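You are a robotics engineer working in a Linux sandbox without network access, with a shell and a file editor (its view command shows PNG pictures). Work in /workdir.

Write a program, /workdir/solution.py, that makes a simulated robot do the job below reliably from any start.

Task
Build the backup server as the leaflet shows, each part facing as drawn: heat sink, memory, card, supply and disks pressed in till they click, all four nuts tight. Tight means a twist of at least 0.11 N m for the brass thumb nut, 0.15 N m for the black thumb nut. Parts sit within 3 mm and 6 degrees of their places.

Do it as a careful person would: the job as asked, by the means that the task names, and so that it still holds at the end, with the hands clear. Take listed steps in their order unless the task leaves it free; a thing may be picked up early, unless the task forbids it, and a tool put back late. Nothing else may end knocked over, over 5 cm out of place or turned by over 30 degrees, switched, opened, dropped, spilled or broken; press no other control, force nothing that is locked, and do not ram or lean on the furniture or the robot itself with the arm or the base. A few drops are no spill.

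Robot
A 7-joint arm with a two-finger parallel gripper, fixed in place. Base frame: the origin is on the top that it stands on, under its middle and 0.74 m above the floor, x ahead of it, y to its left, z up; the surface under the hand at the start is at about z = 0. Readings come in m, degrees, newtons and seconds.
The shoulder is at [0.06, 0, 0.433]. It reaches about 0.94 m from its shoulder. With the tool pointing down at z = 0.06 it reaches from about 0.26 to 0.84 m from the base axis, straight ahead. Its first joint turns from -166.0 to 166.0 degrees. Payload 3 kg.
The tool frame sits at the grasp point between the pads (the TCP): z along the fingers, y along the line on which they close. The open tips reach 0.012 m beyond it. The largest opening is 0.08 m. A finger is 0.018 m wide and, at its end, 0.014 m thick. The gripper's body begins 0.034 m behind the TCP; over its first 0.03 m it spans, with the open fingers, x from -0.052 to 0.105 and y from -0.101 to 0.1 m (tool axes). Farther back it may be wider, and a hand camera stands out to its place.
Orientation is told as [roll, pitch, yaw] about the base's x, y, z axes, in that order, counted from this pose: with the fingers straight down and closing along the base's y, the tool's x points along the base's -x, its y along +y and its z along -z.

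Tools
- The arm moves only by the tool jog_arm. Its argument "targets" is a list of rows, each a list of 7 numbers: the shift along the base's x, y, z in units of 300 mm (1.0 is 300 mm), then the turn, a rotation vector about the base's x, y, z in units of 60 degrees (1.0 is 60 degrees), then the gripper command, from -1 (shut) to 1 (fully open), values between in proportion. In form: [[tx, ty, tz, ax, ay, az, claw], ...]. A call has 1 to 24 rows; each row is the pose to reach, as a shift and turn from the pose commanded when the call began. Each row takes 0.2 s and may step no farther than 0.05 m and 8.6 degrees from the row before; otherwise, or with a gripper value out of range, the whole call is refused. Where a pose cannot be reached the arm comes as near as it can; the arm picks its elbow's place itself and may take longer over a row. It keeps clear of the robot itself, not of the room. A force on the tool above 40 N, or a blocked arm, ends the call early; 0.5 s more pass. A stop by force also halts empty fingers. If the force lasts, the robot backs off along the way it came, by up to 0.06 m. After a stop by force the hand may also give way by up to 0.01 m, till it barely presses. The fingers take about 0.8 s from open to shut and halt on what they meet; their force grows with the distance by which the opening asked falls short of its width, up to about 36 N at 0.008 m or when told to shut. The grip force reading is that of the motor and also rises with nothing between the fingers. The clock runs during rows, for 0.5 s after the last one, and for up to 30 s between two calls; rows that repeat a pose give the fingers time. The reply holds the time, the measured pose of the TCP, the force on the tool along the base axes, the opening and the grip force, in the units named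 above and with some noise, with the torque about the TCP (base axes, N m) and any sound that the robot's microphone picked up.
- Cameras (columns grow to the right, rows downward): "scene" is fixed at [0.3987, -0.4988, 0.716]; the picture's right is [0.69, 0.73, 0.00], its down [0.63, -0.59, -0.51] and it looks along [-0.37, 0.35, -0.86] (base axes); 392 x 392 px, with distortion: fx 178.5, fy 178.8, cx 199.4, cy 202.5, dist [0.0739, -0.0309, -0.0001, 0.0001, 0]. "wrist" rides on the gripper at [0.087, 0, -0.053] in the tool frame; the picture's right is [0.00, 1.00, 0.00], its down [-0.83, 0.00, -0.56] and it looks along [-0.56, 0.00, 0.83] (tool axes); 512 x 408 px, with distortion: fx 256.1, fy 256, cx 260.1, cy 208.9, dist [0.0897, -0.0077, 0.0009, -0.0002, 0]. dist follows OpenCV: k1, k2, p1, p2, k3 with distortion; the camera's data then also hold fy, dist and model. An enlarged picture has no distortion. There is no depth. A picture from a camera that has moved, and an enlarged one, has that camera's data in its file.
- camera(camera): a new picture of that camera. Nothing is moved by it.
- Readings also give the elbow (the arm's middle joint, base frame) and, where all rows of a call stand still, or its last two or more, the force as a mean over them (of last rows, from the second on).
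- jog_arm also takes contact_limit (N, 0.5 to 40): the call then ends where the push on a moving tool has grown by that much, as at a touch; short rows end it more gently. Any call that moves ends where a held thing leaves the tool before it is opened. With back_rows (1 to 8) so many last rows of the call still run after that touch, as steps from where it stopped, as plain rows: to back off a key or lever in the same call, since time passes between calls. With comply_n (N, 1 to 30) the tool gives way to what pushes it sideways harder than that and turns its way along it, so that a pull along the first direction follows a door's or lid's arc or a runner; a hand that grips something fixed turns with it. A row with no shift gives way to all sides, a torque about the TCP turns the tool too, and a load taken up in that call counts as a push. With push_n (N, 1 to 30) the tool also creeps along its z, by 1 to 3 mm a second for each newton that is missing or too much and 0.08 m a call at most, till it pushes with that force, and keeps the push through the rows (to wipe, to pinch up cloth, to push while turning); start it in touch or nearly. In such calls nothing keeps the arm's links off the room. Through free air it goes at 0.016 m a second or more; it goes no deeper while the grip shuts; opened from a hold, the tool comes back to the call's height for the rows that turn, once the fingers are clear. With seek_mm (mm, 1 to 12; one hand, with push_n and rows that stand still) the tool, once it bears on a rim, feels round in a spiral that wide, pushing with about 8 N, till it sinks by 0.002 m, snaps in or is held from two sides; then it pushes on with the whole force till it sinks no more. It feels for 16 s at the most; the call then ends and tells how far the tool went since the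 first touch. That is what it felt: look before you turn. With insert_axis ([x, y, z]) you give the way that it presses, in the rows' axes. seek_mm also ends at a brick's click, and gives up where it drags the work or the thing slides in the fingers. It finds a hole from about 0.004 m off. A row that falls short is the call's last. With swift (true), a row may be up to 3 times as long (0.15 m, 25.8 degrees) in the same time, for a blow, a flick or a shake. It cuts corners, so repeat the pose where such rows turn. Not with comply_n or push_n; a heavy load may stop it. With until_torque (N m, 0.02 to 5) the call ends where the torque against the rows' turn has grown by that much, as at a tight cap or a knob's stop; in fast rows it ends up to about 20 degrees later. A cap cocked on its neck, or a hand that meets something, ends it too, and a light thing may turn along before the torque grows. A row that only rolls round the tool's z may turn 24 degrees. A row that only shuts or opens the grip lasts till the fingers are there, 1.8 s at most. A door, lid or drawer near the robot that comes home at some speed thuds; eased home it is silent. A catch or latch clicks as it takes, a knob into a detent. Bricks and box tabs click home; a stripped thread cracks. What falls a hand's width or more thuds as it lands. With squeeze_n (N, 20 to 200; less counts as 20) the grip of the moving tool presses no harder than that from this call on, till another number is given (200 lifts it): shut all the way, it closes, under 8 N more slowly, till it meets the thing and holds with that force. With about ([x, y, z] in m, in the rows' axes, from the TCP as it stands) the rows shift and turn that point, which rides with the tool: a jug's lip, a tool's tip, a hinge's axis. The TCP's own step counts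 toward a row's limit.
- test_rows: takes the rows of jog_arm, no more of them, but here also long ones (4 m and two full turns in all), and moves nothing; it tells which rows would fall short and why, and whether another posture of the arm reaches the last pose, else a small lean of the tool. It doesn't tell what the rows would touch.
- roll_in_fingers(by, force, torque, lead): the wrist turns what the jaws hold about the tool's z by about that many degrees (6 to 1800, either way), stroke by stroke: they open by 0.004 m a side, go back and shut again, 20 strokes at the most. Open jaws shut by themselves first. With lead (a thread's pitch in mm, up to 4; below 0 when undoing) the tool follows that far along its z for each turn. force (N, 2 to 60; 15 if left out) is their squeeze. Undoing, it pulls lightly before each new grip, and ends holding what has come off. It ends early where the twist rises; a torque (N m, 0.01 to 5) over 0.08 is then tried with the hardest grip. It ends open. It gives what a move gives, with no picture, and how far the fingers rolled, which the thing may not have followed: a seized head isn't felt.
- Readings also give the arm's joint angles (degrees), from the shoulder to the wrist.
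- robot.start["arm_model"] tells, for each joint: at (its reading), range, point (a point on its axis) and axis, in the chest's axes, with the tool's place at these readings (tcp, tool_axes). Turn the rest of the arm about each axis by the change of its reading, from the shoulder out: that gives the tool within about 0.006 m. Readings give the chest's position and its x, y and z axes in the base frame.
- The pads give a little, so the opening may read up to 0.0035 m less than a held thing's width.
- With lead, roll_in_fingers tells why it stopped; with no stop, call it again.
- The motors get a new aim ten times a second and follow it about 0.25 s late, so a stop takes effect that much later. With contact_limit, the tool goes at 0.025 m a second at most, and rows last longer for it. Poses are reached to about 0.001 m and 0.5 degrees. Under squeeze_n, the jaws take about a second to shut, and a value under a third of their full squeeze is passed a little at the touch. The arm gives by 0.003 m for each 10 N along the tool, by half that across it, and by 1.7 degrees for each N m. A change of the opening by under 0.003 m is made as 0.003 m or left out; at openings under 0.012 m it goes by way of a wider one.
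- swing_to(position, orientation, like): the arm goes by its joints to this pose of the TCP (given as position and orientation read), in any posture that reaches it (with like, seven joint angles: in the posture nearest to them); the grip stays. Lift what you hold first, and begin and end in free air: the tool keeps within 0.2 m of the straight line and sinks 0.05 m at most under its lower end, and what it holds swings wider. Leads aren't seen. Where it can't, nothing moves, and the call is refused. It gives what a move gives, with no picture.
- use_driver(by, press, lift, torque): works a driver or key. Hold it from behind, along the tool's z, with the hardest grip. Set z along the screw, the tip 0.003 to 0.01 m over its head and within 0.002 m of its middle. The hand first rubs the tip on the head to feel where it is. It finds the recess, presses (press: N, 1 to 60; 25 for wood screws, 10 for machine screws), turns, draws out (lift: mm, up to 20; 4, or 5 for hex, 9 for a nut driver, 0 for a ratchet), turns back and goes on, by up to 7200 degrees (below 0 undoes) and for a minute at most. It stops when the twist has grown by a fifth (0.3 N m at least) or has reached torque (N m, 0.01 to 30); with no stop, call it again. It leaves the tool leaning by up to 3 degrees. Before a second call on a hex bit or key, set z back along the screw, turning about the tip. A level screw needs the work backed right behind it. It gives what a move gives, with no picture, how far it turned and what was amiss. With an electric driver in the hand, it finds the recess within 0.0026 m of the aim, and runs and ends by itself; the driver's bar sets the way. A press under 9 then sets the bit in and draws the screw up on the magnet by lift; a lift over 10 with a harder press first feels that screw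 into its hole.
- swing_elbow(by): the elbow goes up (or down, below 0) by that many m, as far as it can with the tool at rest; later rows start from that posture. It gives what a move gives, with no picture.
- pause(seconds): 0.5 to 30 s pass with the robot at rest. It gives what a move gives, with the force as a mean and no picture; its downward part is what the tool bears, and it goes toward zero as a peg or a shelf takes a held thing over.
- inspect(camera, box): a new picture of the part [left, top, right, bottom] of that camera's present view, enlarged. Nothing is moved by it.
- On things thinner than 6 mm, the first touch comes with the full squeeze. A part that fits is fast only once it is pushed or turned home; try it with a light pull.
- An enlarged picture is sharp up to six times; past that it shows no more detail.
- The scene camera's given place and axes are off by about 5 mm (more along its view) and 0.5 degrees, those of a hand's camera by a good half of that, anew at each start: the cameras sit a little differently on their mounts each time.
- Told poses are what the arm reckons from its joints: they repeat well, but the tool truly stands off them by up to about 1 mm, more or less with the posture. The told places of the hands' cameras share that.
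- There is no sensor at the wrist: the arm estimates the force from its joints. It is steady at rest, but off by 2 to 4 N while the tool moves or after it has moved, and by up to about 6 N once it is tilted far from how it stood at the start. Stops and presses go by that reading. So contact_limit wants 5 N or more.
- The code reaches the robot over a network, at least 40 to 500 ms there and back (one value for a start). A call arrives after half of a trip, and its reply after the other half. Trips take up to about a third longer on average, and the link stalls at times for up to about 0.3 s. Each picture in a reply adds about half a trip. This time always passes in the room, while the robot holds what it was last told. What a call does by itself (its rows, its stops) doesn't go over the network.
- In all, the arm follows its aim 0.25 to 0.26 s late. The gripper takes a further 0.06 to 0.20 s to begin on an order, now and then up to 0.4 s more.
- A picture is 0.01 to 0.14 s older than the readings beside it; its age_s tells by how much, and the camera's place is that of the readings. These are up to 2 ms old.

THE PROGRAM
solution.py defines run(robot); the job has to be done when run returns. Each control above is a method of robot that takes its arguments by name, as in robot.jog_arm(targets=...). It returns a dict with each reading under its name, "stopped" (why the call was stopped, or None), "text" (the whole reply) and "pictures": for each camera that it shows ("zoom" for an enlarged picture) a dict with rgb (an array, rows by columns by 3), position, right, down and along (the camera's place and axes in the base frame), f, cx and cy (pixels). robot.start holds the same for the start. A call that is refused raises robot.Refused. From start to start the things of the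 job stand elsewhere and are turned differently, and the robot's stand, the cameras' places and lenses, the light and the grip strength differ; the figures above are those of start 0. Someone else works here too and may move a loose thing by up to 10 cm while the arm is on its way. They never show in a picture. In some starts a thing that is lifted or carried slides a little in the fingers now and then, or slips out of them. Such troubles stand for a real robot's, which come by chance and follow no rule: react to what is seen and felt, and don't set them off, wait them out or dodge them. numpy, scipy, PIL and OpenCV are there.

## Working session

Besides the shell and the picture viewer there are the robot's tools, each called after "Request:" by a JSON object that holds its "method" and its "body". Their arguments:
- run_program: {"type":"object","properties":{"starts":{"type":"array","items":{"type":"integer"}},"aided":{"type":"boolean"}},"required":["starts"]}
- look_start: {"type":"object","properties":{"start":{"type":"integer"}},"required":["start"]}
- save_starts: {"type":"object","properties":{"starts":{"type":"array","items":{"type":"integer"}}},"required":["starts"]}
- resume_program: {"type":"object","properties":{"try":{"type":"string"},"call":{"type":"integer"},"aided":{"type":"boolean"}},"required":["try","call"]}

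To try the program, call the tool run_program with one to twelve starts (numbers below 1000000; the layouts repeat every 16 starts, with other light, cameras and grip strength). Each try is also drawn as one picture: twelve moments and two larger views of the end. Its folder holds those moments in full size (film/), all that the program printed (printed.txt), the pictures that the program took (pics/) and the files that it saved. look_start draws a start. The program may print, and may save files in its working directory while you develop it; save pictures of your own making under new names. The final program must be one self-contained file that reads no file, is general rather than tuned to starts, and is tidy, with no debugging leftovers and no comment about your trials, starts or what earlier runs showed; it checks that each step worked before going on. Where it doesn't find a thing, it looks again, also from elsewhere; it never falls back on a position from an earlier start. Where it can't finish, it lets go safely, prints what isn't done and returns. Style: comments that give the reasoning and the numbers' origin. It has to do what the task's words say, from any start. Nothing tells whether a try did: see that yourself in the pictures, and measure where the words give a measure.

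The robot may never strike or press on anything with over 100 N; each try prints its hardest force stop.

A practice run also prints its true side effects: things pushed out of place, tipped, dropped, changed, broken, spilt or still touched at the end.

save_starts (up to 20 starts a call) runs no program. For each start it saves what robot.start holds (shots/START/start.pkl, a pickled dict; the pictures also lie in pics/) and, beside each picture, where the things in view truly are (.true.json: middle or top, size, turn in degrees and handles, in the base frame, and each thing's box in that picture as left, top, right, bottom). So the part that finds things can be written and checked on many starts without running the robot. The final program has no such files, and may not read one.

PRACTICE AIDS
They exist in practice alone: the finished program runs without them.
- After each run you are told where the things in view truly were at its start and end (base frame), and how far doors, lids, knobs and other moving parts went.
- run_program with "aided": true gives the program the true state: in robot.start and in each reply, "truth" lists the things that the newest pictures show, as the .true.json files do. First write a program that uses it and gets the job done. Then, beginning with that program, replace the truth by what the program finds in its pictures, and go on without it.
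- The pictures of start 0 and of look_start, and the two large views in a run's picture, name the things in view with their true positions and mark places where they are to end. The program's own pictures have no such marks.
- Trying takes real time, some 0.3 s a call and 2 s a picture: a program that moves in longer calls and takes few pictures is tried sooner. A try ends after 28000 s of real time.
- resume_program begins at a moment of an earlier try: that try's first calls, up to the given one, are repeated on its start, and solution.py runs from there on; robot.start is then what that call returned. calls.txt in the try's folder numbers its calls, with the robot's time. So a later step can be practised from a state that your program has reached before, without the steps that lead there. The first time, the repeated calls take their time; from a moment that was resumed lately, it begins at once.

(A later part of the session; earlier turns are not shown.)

```bash
cd /workdir && wc -l src/*.py && cat dev/mk.sh && cat dev/full.py && cat dev/debug.py && cat dev/l.sh
```

```text
   131 src/10_geometry.py
   411 src/20_arm.py
   441 src/30_vision.py
   137 src/40_parts.py
   308 src/45_scene.py
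   357 src/50_handling.py
   278 src/60_building.py
    36 src/70_main.py
  2099 total
#!/bin/bash
# usage: mk.sh program.py [run folder] [checkpoint] ; builds a development solution.py
cd /workdir; cat src/*.py dev/debug.py > solution.py
if [ -n "$2" ]; then echo "STATE = $(cat runs/$2/cp_$3.txt)" >> solution.py; grep -o "'calls': [0-9]*" runs/$2/cp_$3.txt; else echo "STATE = None" >> solution.py; fi
cat $1 >> solution.py; (cd /tmp; python3 /workdir/solution.py) && echo built
STOP = 99
_run, _do, _steps = run, Builder.do, leaflet_steps()
leaflet_steps = lambda: _steps
def _do_saved(self, step):
    self.steps = _steps; i = _steps.index(step)
    if step.done: return
    if i >= STOP: raise Trouble("STOP")
    if i == 0 and not STATE: checkpoint(self.scene, "s", self)
    if STATE and self.bench is None and STATE.get("bench"): self.bench = Pose(*STATE["bench"])
    _do(self, step); checkpoint(self.scene, str(i), self)
Builder.do = _do_saved
def run(robot):
    global Scene
    robot = Counted(robot)
    if STATE:
        scene = restore(robot, STATE); survey = scene.survey
        for step, i in zip(_steps, STATE.get("steps") or []): step.thing, step.done = scene.things[i], True
        scene.set_up = lambda: None
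        scene.survey = lambda *a: setattr(scene, "survey", survey)
        Scene = lambda arm: scene
    _run(robot)


import pickle, time, base64, zlib, re
np.set_printoptions(suppress=True, linewidth=220, precision=2)
_log = open("log.txt", "a")
def LOG(*a):
    print(*[("%.2f" % x if isinstance(x, float) else x) for x in a], file=_log, flush=True)
_shots = [0]; _calls = [0]
_shoot = Scene.shoot
def _shoot_saved(self, box):
    view = _shoot(self, box); _shots[0] += 1
    state = dict(rgb=cv2.imencode(".png", view.rgb)[1], told=(view.told.t, view.told.R), f=view.f, centre=view.centre, mount=(self.mount.t, self.mount.R), white=self.white,
                 tool=(self.arm.pose.t, self.arm.pose.R), width=self.arm.width, things=[(t.kind.name, t.pose.t, t.pose.R) for t in self.things])
    view.name = "v%03d" % _shots[0]
    pickle.dump(state, open(view.name + ".pkl", "wb"))
    return view
Scene.shoot = _shoot_saved
_trace = open("trace.txt", "a")
class Counted:
    def __init__(self, robot):
        self._robot = robot; self.start = robot.start; self.Refused = robot.Refused
    def __getattr__(self, name):
        def call(**k):
            _calls[0] += 1
            short = {a: b for a, b in k.items() if a not in ("targets", "position", "orientation", "like", "camera")}
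            try:
                r = getattr(self._robot, name)(**k)
            except self._robot.Refused as e:
                _calls[0] -= 1; print("--", name, {a: np.round(b, 3).tolist() for a, b in k.items() if a != "targets"}, "REFUSED", e, file=_trace, flush=True); raise
            text = [l for l in r["text"].split("\n") if l and not re.match(r"(time_s|position|orientation|ft_force|wrist_torque|width|grasp_force|joint angles|elbow|chest)", l)]
            if name == "inspect": print(_calls[0], "v%03d" % (_shots[0] + 1), file=_trace, flush=True)
            elif "position" in r: print(_calls[0], name, len(k.get("targets", [])), short, "t", r["time_s"], np.array(r["position"]) * 1000, r["orientation"], "F", r["ft_force"], "T", r["wrist_torque"], "w", r["width"], r["grasp_force"], ("q %s" % np.round(r["joint angles"]).astype(int)), "|", " / ".join(text).replace("joints allow a turn about the tool's z of", "roll"), file=_trace, flush=True)
            else: print(_calls[0], name, " / ".join(text)[:300], file=_trace, flush=True)
            return r
        return call
_KIND = {k.name: k for k in KINDS + [CHASSIS, LEAFLET]}
def checkpoint(scene, name, builder=None):
    P = lambda p: (p.t.tolist(), p.R.tolist())
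    arm = scene.arm
    state = dict(calls=_calls[0], shots=_shots[0], mount=P(scene.mount), white=list(map(float, scene.white)), camera=P(scene.camera), aim=P(arm.aim), opening=arm.opening,
                 lens={k: (np.array(v).tolist() if k != "rgb" else v.shape) for k, v in scene.lens.items() if k in ("rgb", "f", "cx", "cy", "dist")},
                 things=[(t.kind.name, P(t.pose), t.fitted) for t in scene.things], leaflet=P(scene.leaflet.pose),
                 bench=builder and builder.bench and P(builder.bench), steps=builder and [scene.things.index(s.thing) for s in builder.steps if s.thing])
    open("cp_%s.txt" % name, "w").write(repr(state)); LOG("== checkpoint", name, _calls[0], "cpu", time.process_time(), "t", arm.reply["time_s"], "MB", __import__("resource").getrusage(0).ru_maxrss // 1024)
def restore(robot, state):
    _calls[0], _shots[0] = state["calls"], state["shots"]
    if "position" not in robot.start: robot.start = robot.pause(seconds=0.5)
    arm = Arm(robot); arm.opening = state["opening"]; arm.aim = Pose(*state["aim"])
    scene = Scene.__new__(Scene); scene.arm = arm; scene.lens = dict(state["lens"]); scene.lens["rgb"] = np.zeros(state["lens"]["rgb"], np.uint8)
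    scene.camera, scene.mount, scene.white = Pose(*state["camera"]), Pose(*state["mount"]), np.array(state["white"])
    scene.things, scene.sketches, scene.last_seen = [], {}, None
    for name, pose, fitted in state["things"]:
        scene.things.append(Thing(_KIND[name], Pose(*pose))); scene.things[-1].fitted = fitted
    scene.chassis = scene.things[0]; scene.leaflet = Thing(LEAFLET, Pose(*state["leaflet"]))
    return scene
#!/bin/bash
# shows log and trace of a run (default: newest); b = brief log
cd /workdir; r=${2:-$(ls runs | tail -1)}; echo $r
case $1 in l) cut -c1-200 runs/$r/log.txt;; t) cut -c1-400 runs/$r/trace.txt;;
b) sed -n '/== checkpoint s/,$p;' runs/$r/log.txt | grep -v "^    " | sed 's/np.float64//g' | cut -c1-190;; esac
```

```bash
cd /workdir && cat src/10_geometry.py src/20_arm.py
```

```text
import contextlib
import itertools
import math
import re

import cv2
import numpy as np
from scipy.optimize import least_squares
from scipy.spatial.transform import Rotation

# Lengths are in metres and angles in degrees; part drawings are in millimetres.
MM = 0.001
X, Y, Z = np.eye(3)
SIDES = (1, -1)


class Trouble(Exception):
    """A step did not work out; the caller may try again."""


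class Hindered(Trouble):
    """The arm could not work in the pose that was chosen; another pose may do."""


def rot(axis, degrees):
    """Rotation matrices about x, y or z (axis 0, 1 or 2) for any array of angles."""
    angle = np.radians(np.asarray(degrees, float))
    i, j = (axis + 1) % 3, (axis + 2) % 3
    R = np.zeros(angle.shape + (3, 3))
    R[..., axis, axis] = 1
    R[..., i, i] = R[..., j, j] = np.cos(angle)
    R[..., j, i] = np.sin(angle)
    R[..., i, j] = -np.sin(angle)
    return R


def turn_by(rotation_vector):
    return Rotation.from_rotvec(rotation_vector, degrees=True).as_matrix()


def turn_between(first, second):
    """The rotation vector, in the outer frame, that takes one orientation to another."""
    return Rotation.from_matrix(second @ first.T).as_rotvec(degrees=True)


def wrap(degrees, period=360):
    return (degrees + period / 2) % period - period / 2


def norm(v):
    return np.linalg.norm(v, axis=-1)


def unit(v):
    return v / np.maximum(norm(v), 1e-12)[..., None]


class Pose:
    """A rigid placement; `@` chains poses or places points."""

    def __init__(self, t=(0, 0, 0), R=np.eye(3)):
        self.t, self.R = np.array(t, float), np.array(R, float)

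    def __matmul__(self, other):
        if isinstance(other, Pose):
            return Pose(self.t + self.R @ other.t, self.R @ other.R)
        return np.asarray(other) @ self.R.T + self.t

    @property
    def inv(self):
        return Pose(-self.R.T @ self.t, self.R.T)

    @property
    def yaw(self):
        return math.degrees(math.atan2(self.R[1, 0], self.R[0, 0]))

    @property
    def tilt(self):
        return math.degrees(math.acos(np.clip(self.R[2, 2], -1, 1)))

    def shifted(self, by):
        return Pose(self.t + by, self.R)

    def towards(self, other, share):
        return Pose(self.t + share * (other.t - self.t), turn_by(share * turn_between(self.R, other.R)) @ self.R)


def at(x, y, z, yaw=0):
    """A pose given in millimetres."""
    return Pose(np.array([x, y, z]) * MM, rot(2, yaw))


class Boxes:
    """Oriented boxes: centres, axes (as columns) and half sizes."""

    def __init__(self, centres, axes, halves):
        self.centres, self.axes, self.halves = centres, axes, halves

    @staticmethod
    def of(spans):
        """From rows of (x0, x1, y0, y1, z0, z1) in millimetres."""
        spans = np.array(spans, float).reshape(-1, 3, 2) * MM
        return Boxes(spans.mean(2), np.tile(np.eye(3), (len(spans), 1, 1)), abs(spans[..., 1] - spans[..., 0]) / 2)

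    @staticmethod
    def join(sets):
        sets = list(sets) + [Boxes.of([])]
        return Boxes(*(np.concatenate([getattr(s, name) for s in sets]) for name in ("centres", "axes", "halves")))

    def placed(self, pose):
        return Boxes(pose @ self.centres, pose.R @ self.axes, self.halves)

    def gaps(self, origins, turns, others, far=0.04):
        """For each placement of these boxes, a lower bound (at most `far`) on their distance to the others."""
        centres = origins[:, None] + np.einsum("nij,mj->nmi", turns, self.centres)
        local = np.einsum("kji,nmkj->nmki", others.axes, centres[:, :, None] - others.centres, optimize=True)
        rough = norm(np.maximum(abs(local) - others.halves, 0)) - norm(self.halves)[:, None]
        n, m, k = np.nonzero(rough < far)
        # Separating-axis test in the frame of the other box: six face normals and nine edge pairs.
        mine = others.axes[k].transpose(0, 2, 1) @ turns[n] @ self.axes[m]
        edges = mine.transpose(0, 2, 1)
        crossed = np.cross(np.eye(3)[None, :, None], edges[:, None]).reshape(-1, 9, 3)
        crossed = np.where(norm(crossed)[..., None] > 1e-3, unit(crossed), X)
        normals = np.concatenate([np.broadcast_to(np.eye(3), edges.shape), edges, crossed], 1)
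        apart = (abs(normals @ local[n, m, k][..., None]) - abs(normals) @ others.halves[k][..., None]
                 - abs(normals @ mine) @ self.halves[m][..., None])
        result = np.full(len(origins), far)
        np.minimum.at(result, n, apart[..., 0].max(1))
        return result


# ---------------------------------------------------------------------------------------------------------------------
# The arm: kinematics, clearance and motion
# ---------------------------------------------------------------------------------------------------------------------

# Link offsets and joint ranges as robot.start["arm_model"] gives them, reduced to the all-zero posture.
SHOULDER = np.array([0.06, 0, 0.433])
UPPER_ARM = np.array([0.0825, 0, 0.316])
FOREARM = np.array([-0.0825, 0, 0.384])
WRIST_TO_TCP = np.array([-0.088, 0, 0.207])
JOINT_RANGE = np.array([[-164, 164], [-99, 99], [-164, 164], [6, 174], [-164, 164], [-33, 179], [-209, 119]], float)
DOWN = np.diag([-1.0, 1, -1])  # the tool's axes at orientation [0, 0, 0]
FULL_OPENING = 0.08
OUT_OF_REACH = "out of reach"

# Outlines, from the data sheet and pictures of the robot. Tool frame: palm (two steps), box on its back, camera,
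# camera strut and flange; then the handle and the cable plug.
HAND = Boxes.of([(-21, 21, -102, 102, -55, -34), (-29, 29, -103, 103, -100, -55), (-53, -20, -19, 19, -73, -34),
                 (74, 111, -15, 15, -80, -46), (25, 80, -6, 6, -97, -65), (-45, 45, -45, 45, -160, -100)])
FITTINGS = Boxes.of([(0, 75, -80, 0, -138, -102), (-35, 0, 0, 112, -118, -78)])
WRIST = Boxes.of([(-135, 50, -60, 60, -55, 55)])  # in the frame after joint 6
LOWER_FOREARM = Boxes.of([(-55, 55, -125, 125, -200, 55)])  # in the frame after joint 5
# The mounting plate overhangs the table; on it stand the foot and the column, here as balls (x, y, z, radius).
# The sizes include the berth that the arm itself gives them, as test_rows tells it.
PLATE = Boxes.of([(-300, 144, -131, 215, 64, 98)])
COLUMN = np.r_[[(53, 70, 164, 55), (57, 35, 165, 76), (60, 0, 167, 95), (60, 0, 190, 90)],
               np.linspace((60, 0, 240, 72), (60, 0, 500, 78), 11)] * MM
# With the elbow folded, the wrist comes close to the shoulder's housing. Balls after joint 1, joint 5 and joint 6:
HOUSING = np.array([(0, y, 0, 56) for y in (-74, -37, 0, 37, 74)] + [(0, 0, -z, 57) for z in range(40, 201, 40)]) * MM
FOREARM_BALLS = np.array([(0, 85, 0, 46), (0, 45, 0, 48), (0, 85, -60, 40), (0, 75, -120, 35), (0, 30, -200, 55)]) * MM
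WRIST_BALLS = np.array([(0, 0, 0, 52), (-44, 0, 0, 48), (-88, 0, -40, 46), (-88, 0, 0, 46), (-88, 0, 60, 45)]) * MM
LINK_MARGIN = 0.016  # the arm stops when these come about this close
SWING_MARGIN = 0.028  # swing_to keeps this much farther off them than jog_arm does


def fingers(opening):
    """Pad and two steps of the slanted shank of each finger, in the tool frame."""
    half = opening / MM / 2
    steps = [(9, 0, 14, -9, 12), (9.5, 6, 22, -22, -9), (10.5, 14, 27, -34, -22)]
    return Boxes.of([(-x, x, side * (half + y0), side * (half + y1), z0, z1)
                     for side in (1, -1) for x, y0, y1, z0, z1 in steps])


def tool_turn(yaw, lean=0):
    """Tool axes for a yaw, leaning about the closing line; a positive lean raises the camera."""
    return rot(2, yaw) @ rot(1, lean) @ DOWN


def forward(q):
    """TCP, tool axes, wrist centre and the axes after joints 5 and 6, for an array of postures."""
    upper = rot(2, q[..., 0]) @ rot(1, q[..., 1]) @ rot(2, q[..., 2])
    fore = upper @ rot(1, q[..., 3])
    wrist = SHOULDER + upper @ UPPER_ARM + fore @ FOREARM
    fifth = fore @ rot(2, q[..., 4])
    sixth = fifth @ rot(1, q[..., 5])
    return wrist + sixth @ WRIST_TO_TCP, sixth @ rot(2, q[..., 6]), wrist, fifth, sixth


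def postures(pose, step=3.0):
    """All postures that reach a pose: joint 7 is swept, the rest follows in closed form."""
    q7 = np.arange(*JOINT_RANGE[6], step)
    sixth = pose.R @ rot(2, -q7)
    to_shoulder = SHOULDER - pose.t + sixth @ WRIST_TO_TCP
    a, b = norm(UPPER_ARM), norm(FOREARM)
    found = []
    with np.errstate(invalid="ignore"):
        q4 = np.degrees(np.arccos((norm(to_shoulder) ** 2 - a * a - b * b) / (2 * a * b))
                        + math.atan2(UPPER_ARM[0], UPPER_ARM[2]) - math.atan2(FOREARM[0], FOREARM[2]))
        from_fore = -(FOREARM + rot(1, -q4) @ UPPER_ARM)
        from_sixth = np.einsum("nji,nj->ni", sixth, to_shoulder)
        spread = np.arccos(from_fore[:, 2] / np.hypot(from_sixth[:, 0], from_sixth[:, 2]))
        for wrist_side in (1, -1):
            q6 = wrap(np.degrees(wrist_side * spread - np.arctan2(from_sixth[:, 0], from_sixth[:, 2])))
            v = np.einsum("nij,nj->ni", rot(1, q6), from_sixth)
            q5 = wrap(np.degrees(np.arctan2(from_fore[:, 1], from_fore[:, 0]) - np.arctan2(v[:, 1], v[:, 0])))
            upper = sixth @ rot(1, -q6) @ rot(2, -q5) @ rot(1, -q4)
            for s in (1, -1):
                q1, q2, q3 = np.degrees([np.arctan2(s * upper[:, 1, 2], s * upper[:, 0, 2]),
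                                         s * np.arccos(np.clip(upper[:, 2, 2], -1, 1)),
                                         np.arctan2(s * upper[:, 2, 1], -s * upper[:, 2, 0])])
                found.append(np.stack([q1, q2, q3, q4, q5, q6, q7], 1))
        found = np.concatenate(found)
        return found[joint_room(found) > 0.5]


def joint_room(q):
    return np.minimum(q - JOINT_RANGE[:, 0], JOINT_RANGE[:, 1] - q).min(-1)


def body_gaps(boxes, origins, turns):
    """Distance of tool-frame boxes from the robot's own plate and column."""
    gaps = boxes.gaps(origins, turns, PLATE)
    local = np.einsum("nji,nkj->nki", turns, COLUMN[:, :3] - origins[:, None])
    local = np.einsum("mji,nkmj->nkmi", boxes.axes, local[:, :, None] - boxes.centres, optimize=True)
    return np.minimum(gaps, (norm(np.maximum(abs(local) - boxes.halves, 0)) - COLUMN[:, 3:]).min((1, 2)))


def shoulder_gaps(q):
    """Distance of the forearm and the wrist from the shoulder's housing, for an array of postures."""
    _, _, wrist, fifth, sixth = forward(q)
    balls = np.concatenate([fifth @ FOREARM_BALLS[:, :3].T, sixth @ WRIST_BALLS[:, :3].T], 2) + (wrist - SHOULDER)[..., None]
    apart = norm((rot(2, -q[:, 0]) @ balls).transpose(0, 2, 1)[:, :, None] - HOUSING[:, :3])
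    return (apart - np.r_[FOREARM_BALLS, WRIST_BALLS][:, 3:] - HOUSING[:, 3]).min((1, 2))


def leeway(q):
    """How far (degrees) postures are from the joints' ends, or from the shoulder's housing at 3 mm a degree."""
    return np.minimum(joint_room(q), (shoulder_gaps(q) - LINK_MARGIN) / 0.003) if len(q) else np.zeros(0)


def stack(poses):
    return np.array([p.t for p in poses]), np.array([p.R for p in poses])


def line(first, last, spacing=0.01):
    count = 2 + int(max(norm(last.t - first.t) / spacing, norm(turn_between(first.R, last.R)) / 7))
    return [first.towards(last, share) for share in np.linspace(0, 1, count)]


class Clearance:
    """How much room the arm has among given obstacles, with a given opening and load (tool frame)."""

    def __init__(self, obstacles, opening, load=None):
        self.obstacles, self.opening = obstacles, opening
        self.hand = Boxes.join([HAND, fingers(opening)] + ([] if load is None else [load]))
        self.moving = Boxes.join([self.hand, FITTINGS])

    def gaps(self, origins, turns):
        """For each pose of the tool, its distance from the things and from the robot's own body."""
        return self.moving.gaps(origins, turns, self.obstacles), body_gaps(self.hand, origins, turns)

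    def to_things(self, poses):
        return self.moving.gaps(*stack(poses), self.obstacles).min()

    def to_body(self, poses):
        return body_gaps(self.hand, *stack(poses)).min()

    def are_open(self, things, body):
        """Whether a swing can begin or end at such distances."""
        return (things > 0.028) & (body > SWING_MARGIN + 0.004)

    def of_links(self, q):
        _, _, wrist, fifth, sixth = forward(q)
        return np.minimum.reduce([WRIST.gaps(wrist, sixth, self.obstacles), body_gaps(WRIST, wrist, sixth) + 0.01,
                                  LOWER_FOREARM.gaps(wrist, fifth, self.obstacles), shoulder_gaps(q) - LINK_MARGIN])

    def of_postures(self, q):
        things, body = self.gaps(*forward(q)[:2])
        return np.minimum.reduce([things, self.of_links(q), 4 * (body - SWING_MARGIN) + 0.01])

    def joint_room(self, poses):
        """How far (degrees) the joints stay from their ends along these poses, in the best posture that is clear."""
        choices, room = posture_choices(poses, np.zeros(7))
        return room[self.of_links(choices) > 0.012].max(initial=0) if len(choices) else 0

    def ways_out(self, poses):
        """Ways from the first pose to open air, shortest first: straight up, then level, outwards or sideways."""
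        tool = poses[0]
        headings = rot(2, [0, 45, -45, 90, -90]) @ unit((tool.t - SHOULDER) * [1, 1, 0])
        shifts = np.arange(0, 0.23, 0.01)[:, None, None, None] * Z + headings[:, None] * np.arange(0, 0.12, 0.01)[:, None]
        origins = tool.t + shifts.reshape(-1, 3)
        things, body = np.reshape(self.gaps(origins, np.tile(tool.R, (len(origins), 1, 1))), (2, *shifts.shape[:3]))
        clear = ((np.minimum.accumulate(body[:, :1, :1]) > min(body[0, 0, 0], 0) - 0.002) & self.are_open(things, body)
                 & (np.minimum.accumulate(things, 2) > 0.011) & (np.minimum.accumulate(body, 2) > 0))
        shifts = sorted(shifts[clear], key=lambda shift: shift[2] + 1.3 * norm(shift[:2]) - 0.2 * shift @ headings[0])
        while shifts:
            way = [tool.shifted(shifts[0] * Z), tool.shifted(shifts[0])]
            if self.joint_room(way[::-1] + poses) > 2:
                yield way
            shifts = [shift for shift in shifts if norm(shift - shifts[0]) > 0.018]


def posture_choices(poses, near):
    """Postures for the first pose, best first, from which the following poses can be reached in the same manner."""
    start = postures(poses[0])
    room = leeway(start)
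    for pose in poses[1:]:
        later = postures(pose)
        if not len(start) or not len(later):
            return start[:0], room[:0]
        # Joints 1 and 3 trade off freely while the upper arm is upright, so the wrist and elbow tell the manner.
        change = abs(start[:, None, 3:] - later[None, :, 3:]).max(2)
        change = np.maximum(change, abs(start[:, None, :3] - later[None, :, :3]).max(2) / 3)
        room = np.minimum(room, np.where(change < 35, leeway(later)[None] - change / 20, -1).max(1))
    cost = (-12 * np.minimum(room, 12) + 0.25 * abs(start - near).max(1) + 2 * np.maximum(abs(start[:, 1]) - 50, 0)
            + 0.3 * abs(start[:, 2]))
    order = np.argsort(cost)
    order = order[room[order] > 0]
    return start[order], room[order]


def joint_line(first, last, spacing=2.5):
    return np.linspace(first, last, 2 + int(abs(last - first).max() / spacing))


def plan_path(start, goal, clearance, random):
    """Corner postures of a clear path in joint space, or None. Wide berths are tried first."""
    ends = np.array([start, goal])
    end_tcp, end_turns = forward(ends)[:2]
    end_gaps = clearance.of_postures(ends)
    if end_gaps.min() < 0.002:
        return None
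    least_down = min(0.7, -end_turns[:, 2, 2].max() - 0.1)  # the tool stays within 45 degrees of pointing down

    def clear(q, berth):
        tcp, turns = forward(q)[:2]
        # An end may itself lie closer to something; the berth asked for grows with the distance from it.
        wanted = np.clip((end_gaps - 0.002 + 0.15 * norm(tcp[:, None] - end_tcp)).min(1), 0.002, berth)
        return (-turns[:, 2, 2]).min() > least_down and (clearance.of_postures(q) >= wanted).all()

    def free(a, b, berth):
        q = joint_line(a, b)
        return clear(q[::4], berth) and clear(q, berth)

    def sample():
        q = start + (goal - start) * random.uniform(-0.1, 1.1)
        q += random.normal(0, 1, 7) * [15, 12, 15, 10, 20, 15, 25] * random.uniform(0.3, 2) - [0, 8, 0, 4, 0, 0, 0]
        return np.clip(q, JOINT_RANGE[:, 0] + 3, JOINT_RANGE[:, 1] - 3)

    for berth, rounds in ((0.03, 120), (0.018, 250), (0.010, 400)):
        if free(start, goal, berth):
            return [goal]
        trees = [[start]], [[goal]]  # each entry is the path from that end to a node
        for _ in range(rounds):
            q = sample()
            if not clear(q[None], berth):
                continue
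            links = []
            for tree in trees:
                nearest = sorted(tree, key=lambda path: norm(path[-1] - q) + 10 * len(path))[:2]
                links.append(next((path for path in nearest if free(path[-1], q, berth)), None))
                if links[-1]:
                    tree.append(links[-1] + [q])
            if all(links):
                path, corners = links[0] + [q] + links[1][::-1], []
                while len(path) > 1:
                    skip = next(i for i in range(len(path) - 1, 0, -1) if i == 1 or free(path[0], path[i], berth))
                    path = path[skip:]
                    corners.append(path[0])
                return corners
    return None


def routes(first, last):
    """Ways for the tool round the robot from one pose to another: ever higher and wider, and turning either way."""
    offsets = [pose.t - SHOULDER for pose in (first, last)]
    bearings, radii = np.array([(math.degrees(math.atan2(v[1], v[0])), norm(v[:2])) for v in offsets]).T
    short = wrap(Pose(R=last.R @ first.R.T).yaw)
    for lift, bulge in sorted(itertools.product((0, 0.03, 0.07, 0.12), (0, 0.04, 0.09)), key=sum):
        level = max(first.t[2], last.t[2]) + lift
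        for turn in (short, short - math.copysign(360, short)):
            lean = turn_between(first.R, rot(2, -turn) @ last.R)
            yield turn, [Pose(SHOULDER * X + level * Z + rot(2, np.interp(s, (0, 1), bearings)) @ X
                              * (np.interp(s, (0, 1), radii) + bulge * math.sin(math.pi * s)),
                              rot(2, s * turn) @ turn_by(s * lean) @ first.R) for s in np.linspace(0, 1, 9)] + [last]


def through(corners, spacing):
    """Poses along the straight lines between corners, less the first."""
    return [pose for a, b in zip(corners, corners[1:]) for pose in line(a, b, spacing)[1:]]


class Arm:
    """The robot's controls, with the commanded pose kept track of."""

    def __init__(self, robot):
        self.robot = robot
        self.random = np.random.default_rng(0)
        self.opening = FULL_OPENING  # as commanded
        self.heard = ""
        self.note(robot.start)
        self.aim = self.pose

    def note(self, reply):
        self.reply = reply
        self.pose = Pose(reply["position"], Rotation.from_euler("xyz", reply["orientation"], degrees=True).as_matrix() @ DOWN)
        self.q = np.array(reply["joint angles"])
        self.width = reply["width"]
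        self.force = np.array(reply.get("mean force", reply["ft_force"]))
        self.heard += "".join(re.findall("heard:.*", reply["text"]))
        return reply

    def rows(self, poses, openings=None):
        return [[*map(float, (p.t - self.aim.t) / 0.3), *map(float, turn_between(self.aim.R, p.R) / 60),
                 float(2 * opening / FULL_OPENING - 1)] for p, opening in zip(poses, openings or itertools.repeat(self.opening))]

    def run_rows(self, poses, openings=None, **options):
        """One jog_arm call through these poses; returns why it stopped early, or None."""
        reply = self.note(self.robot.jog_arm(targets=self.rows(poses, openings), **options))
        stopped = reply["stopped"] or (OUT_OF_REACH if OUT_OF_REACH in reply["text"] else None)
        self.aim = self.pose if stopped or "push_n" in options else poses[-1]
        self.opening = openings[-1] if openings else self.opening
        return stopped

    def follow(self, corners, step=0.02, **options):
        """Goes along straight lines; returns why it stopped early, or None."""
        poses = through([self.aim] + list(corners), step) + [corners[-1]]
        for first in range(0, len(poses), 24):
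            stopped = self.run_rows(poses[first:first + 24], **options)
            if stopped:
                return stopped
        return None

    def shift(self, by, **options):
        return self.follow([self.aim.shifted(by)], **options)

    def go(self, *corners, step=0.02):
        """Moves through free air, where any stop is trouble."""
        stopped = self.follow(corners, step)
        if stopped:
            raise Hindered("the arm stopped on its way: " + stopped)

    def settle(self, goal, point=0 * Z):
        """Goes to a nearby pose, with a point of the tool's frame right on its place.

        The joints stick and slip, so the arm stops up to 1 mm off its aim; but its readings tell by how much.
        """
        aim = goal
        for gain in (0.7, 0.5, 0.5, 0.4, 0.4, 0.4):
            self.go(aim, step=0.008)
            miss = goal @ point - self.pose @ point
            LOG("    settle", miss / MM, turn_between(self.pose.R, goal.R))
            if norm(miss[:2]) < 0.55 * MM and abs(miss[2]) < 1 * MM:
                break
            aim = aim.shifted(gain * miss)

    def can_follow(self, corners):
        return "fall short" not in self.robot.test_rows(targets=self.rows(corners))["text"]

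    def can_reach(self, pose, opening):
        """Whether, by the arm's own reckoning, some posture reaches this pose clear of the robot itself."""
        text = self.robot.test_rows(targets=self.rows([pose], [opening]))["text"]
        return "fall short" not in text or "another posture" in text

    def set_opening(self, opening):
        self.opening = opening
        # Letting go of a part that has latched can jolt the arm into a stop, which also halts the fingers.
        if self.run_rows([self.aim] * 2) and opening:
            self.run_rows([self.aim] * 2)

    def swing(self, goal_q):
        """Follows the straight line in joint space, in stretches short enough for swing_to to take them directly."""
        q, stretch = joint_line(self.q, goal_q)[1:], 12
        while len(q):
            end = q[:stretch][-1]
            tcp, turn = forward(end)[:2]
            orientation = Rotation.from_matrix(turn @ DOWN).as_euler("xyz", degrees=True)
            try:
                reply = self.note(self.robot.swing_to(position=tcp.tolist(), orientation=orientation.tolist(), like=end.tolist()))
            except self.robot.Refused:
                if stretch == 1:
                    return False
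                stretch //= 2
                continue
            self.aim = self.pose if reply["stopped"] else Pose(tcp, turn)
            if reply["stopped"]:
                raise Hindered("the arm stopped on its way: " + reply["stopped"])
            q = q[stretch:]
        return True

    def is_well_placed(self, poses, clearance):
        """Whether the present posture, carried on through these poses, keeps the links off things and off each other."""
        q = self.q[None]
        for options in map(postures, poses):
            if not len(options):
                return False
            q = options[np.argmin(abs(options - q) @ [0.3, 0.3, 0.3, 0.3, 1, 0.3, 1])][None]
            if shoulder_gaps(q)[0] < min(0.04, shoulder_gaps(options).max() - 0.015):
                return False
        return clearance.of_links(q)[0] > 0.008 and joint_room(self.q) > 0.5

    def rise(self, clearance):
        """Gets the hand into open air, or at least up as far as it goes."""
        if clearance.are_open(*clearance.gaps(*stack([self.aim])))[0]:
            return
        for way in itertools.islice(clearance.ways_out([self.aim]), 15):
            if self.can_follow(way) and not self.follow(way):
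                return
        self.shift(0.04 * Z, step=0.01)

    def travel(self, poses, clearance):
        """Goes to the first pose through free air, in a posture that can go on through the others, if it can."""
        self.rise(clearance)
        berth = np.clip(clearance.to_things([self.aim, poses[0]]) - 0.002, 0.003, 0.025)
        failed = []
        for turn, route in routes(self.aim, poses[0]):
            way = through([self.aim] + route, 0.02)
            if failed.count(turn) < 3 and clearance.to_things(way) > berth and clearance.to_body(way) > 0.008:
                if self.can_follow(route + poses[1:]):
                    stopped = self.follow(route, 0.04)
                    if stopped not in (None, OUT_OF_REACH):
                        raise Hindered("the arm stopped on its way: " + stopped)
                    if not stopped and self.is_well_placed(poses, clearance) and self.can_follow(poses):
                        return True
                    break
                failed.append(turn)
        # The arm does not get there in its present manner, so it changes its posture on the way.
        LOG("swing", self.q.round(), len(failed))
        choices = posture_choices(poses, self.q)[0]
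        if len(choices):
            choices = choices[clearance.of_links(choices) > 0.012]
        for _ in range(4):
            if not len(choices):
                break
            goal = choices[0]
            choices = choices[abs(choices - goal)[:, 4:].max(1) > 12]
            corners = plan_path(self.q, goal, clearance, self.random)
            if corners and all(self.swing(corner) for corner in corners) and self.can_follow(poses):
                return True
        return False
```

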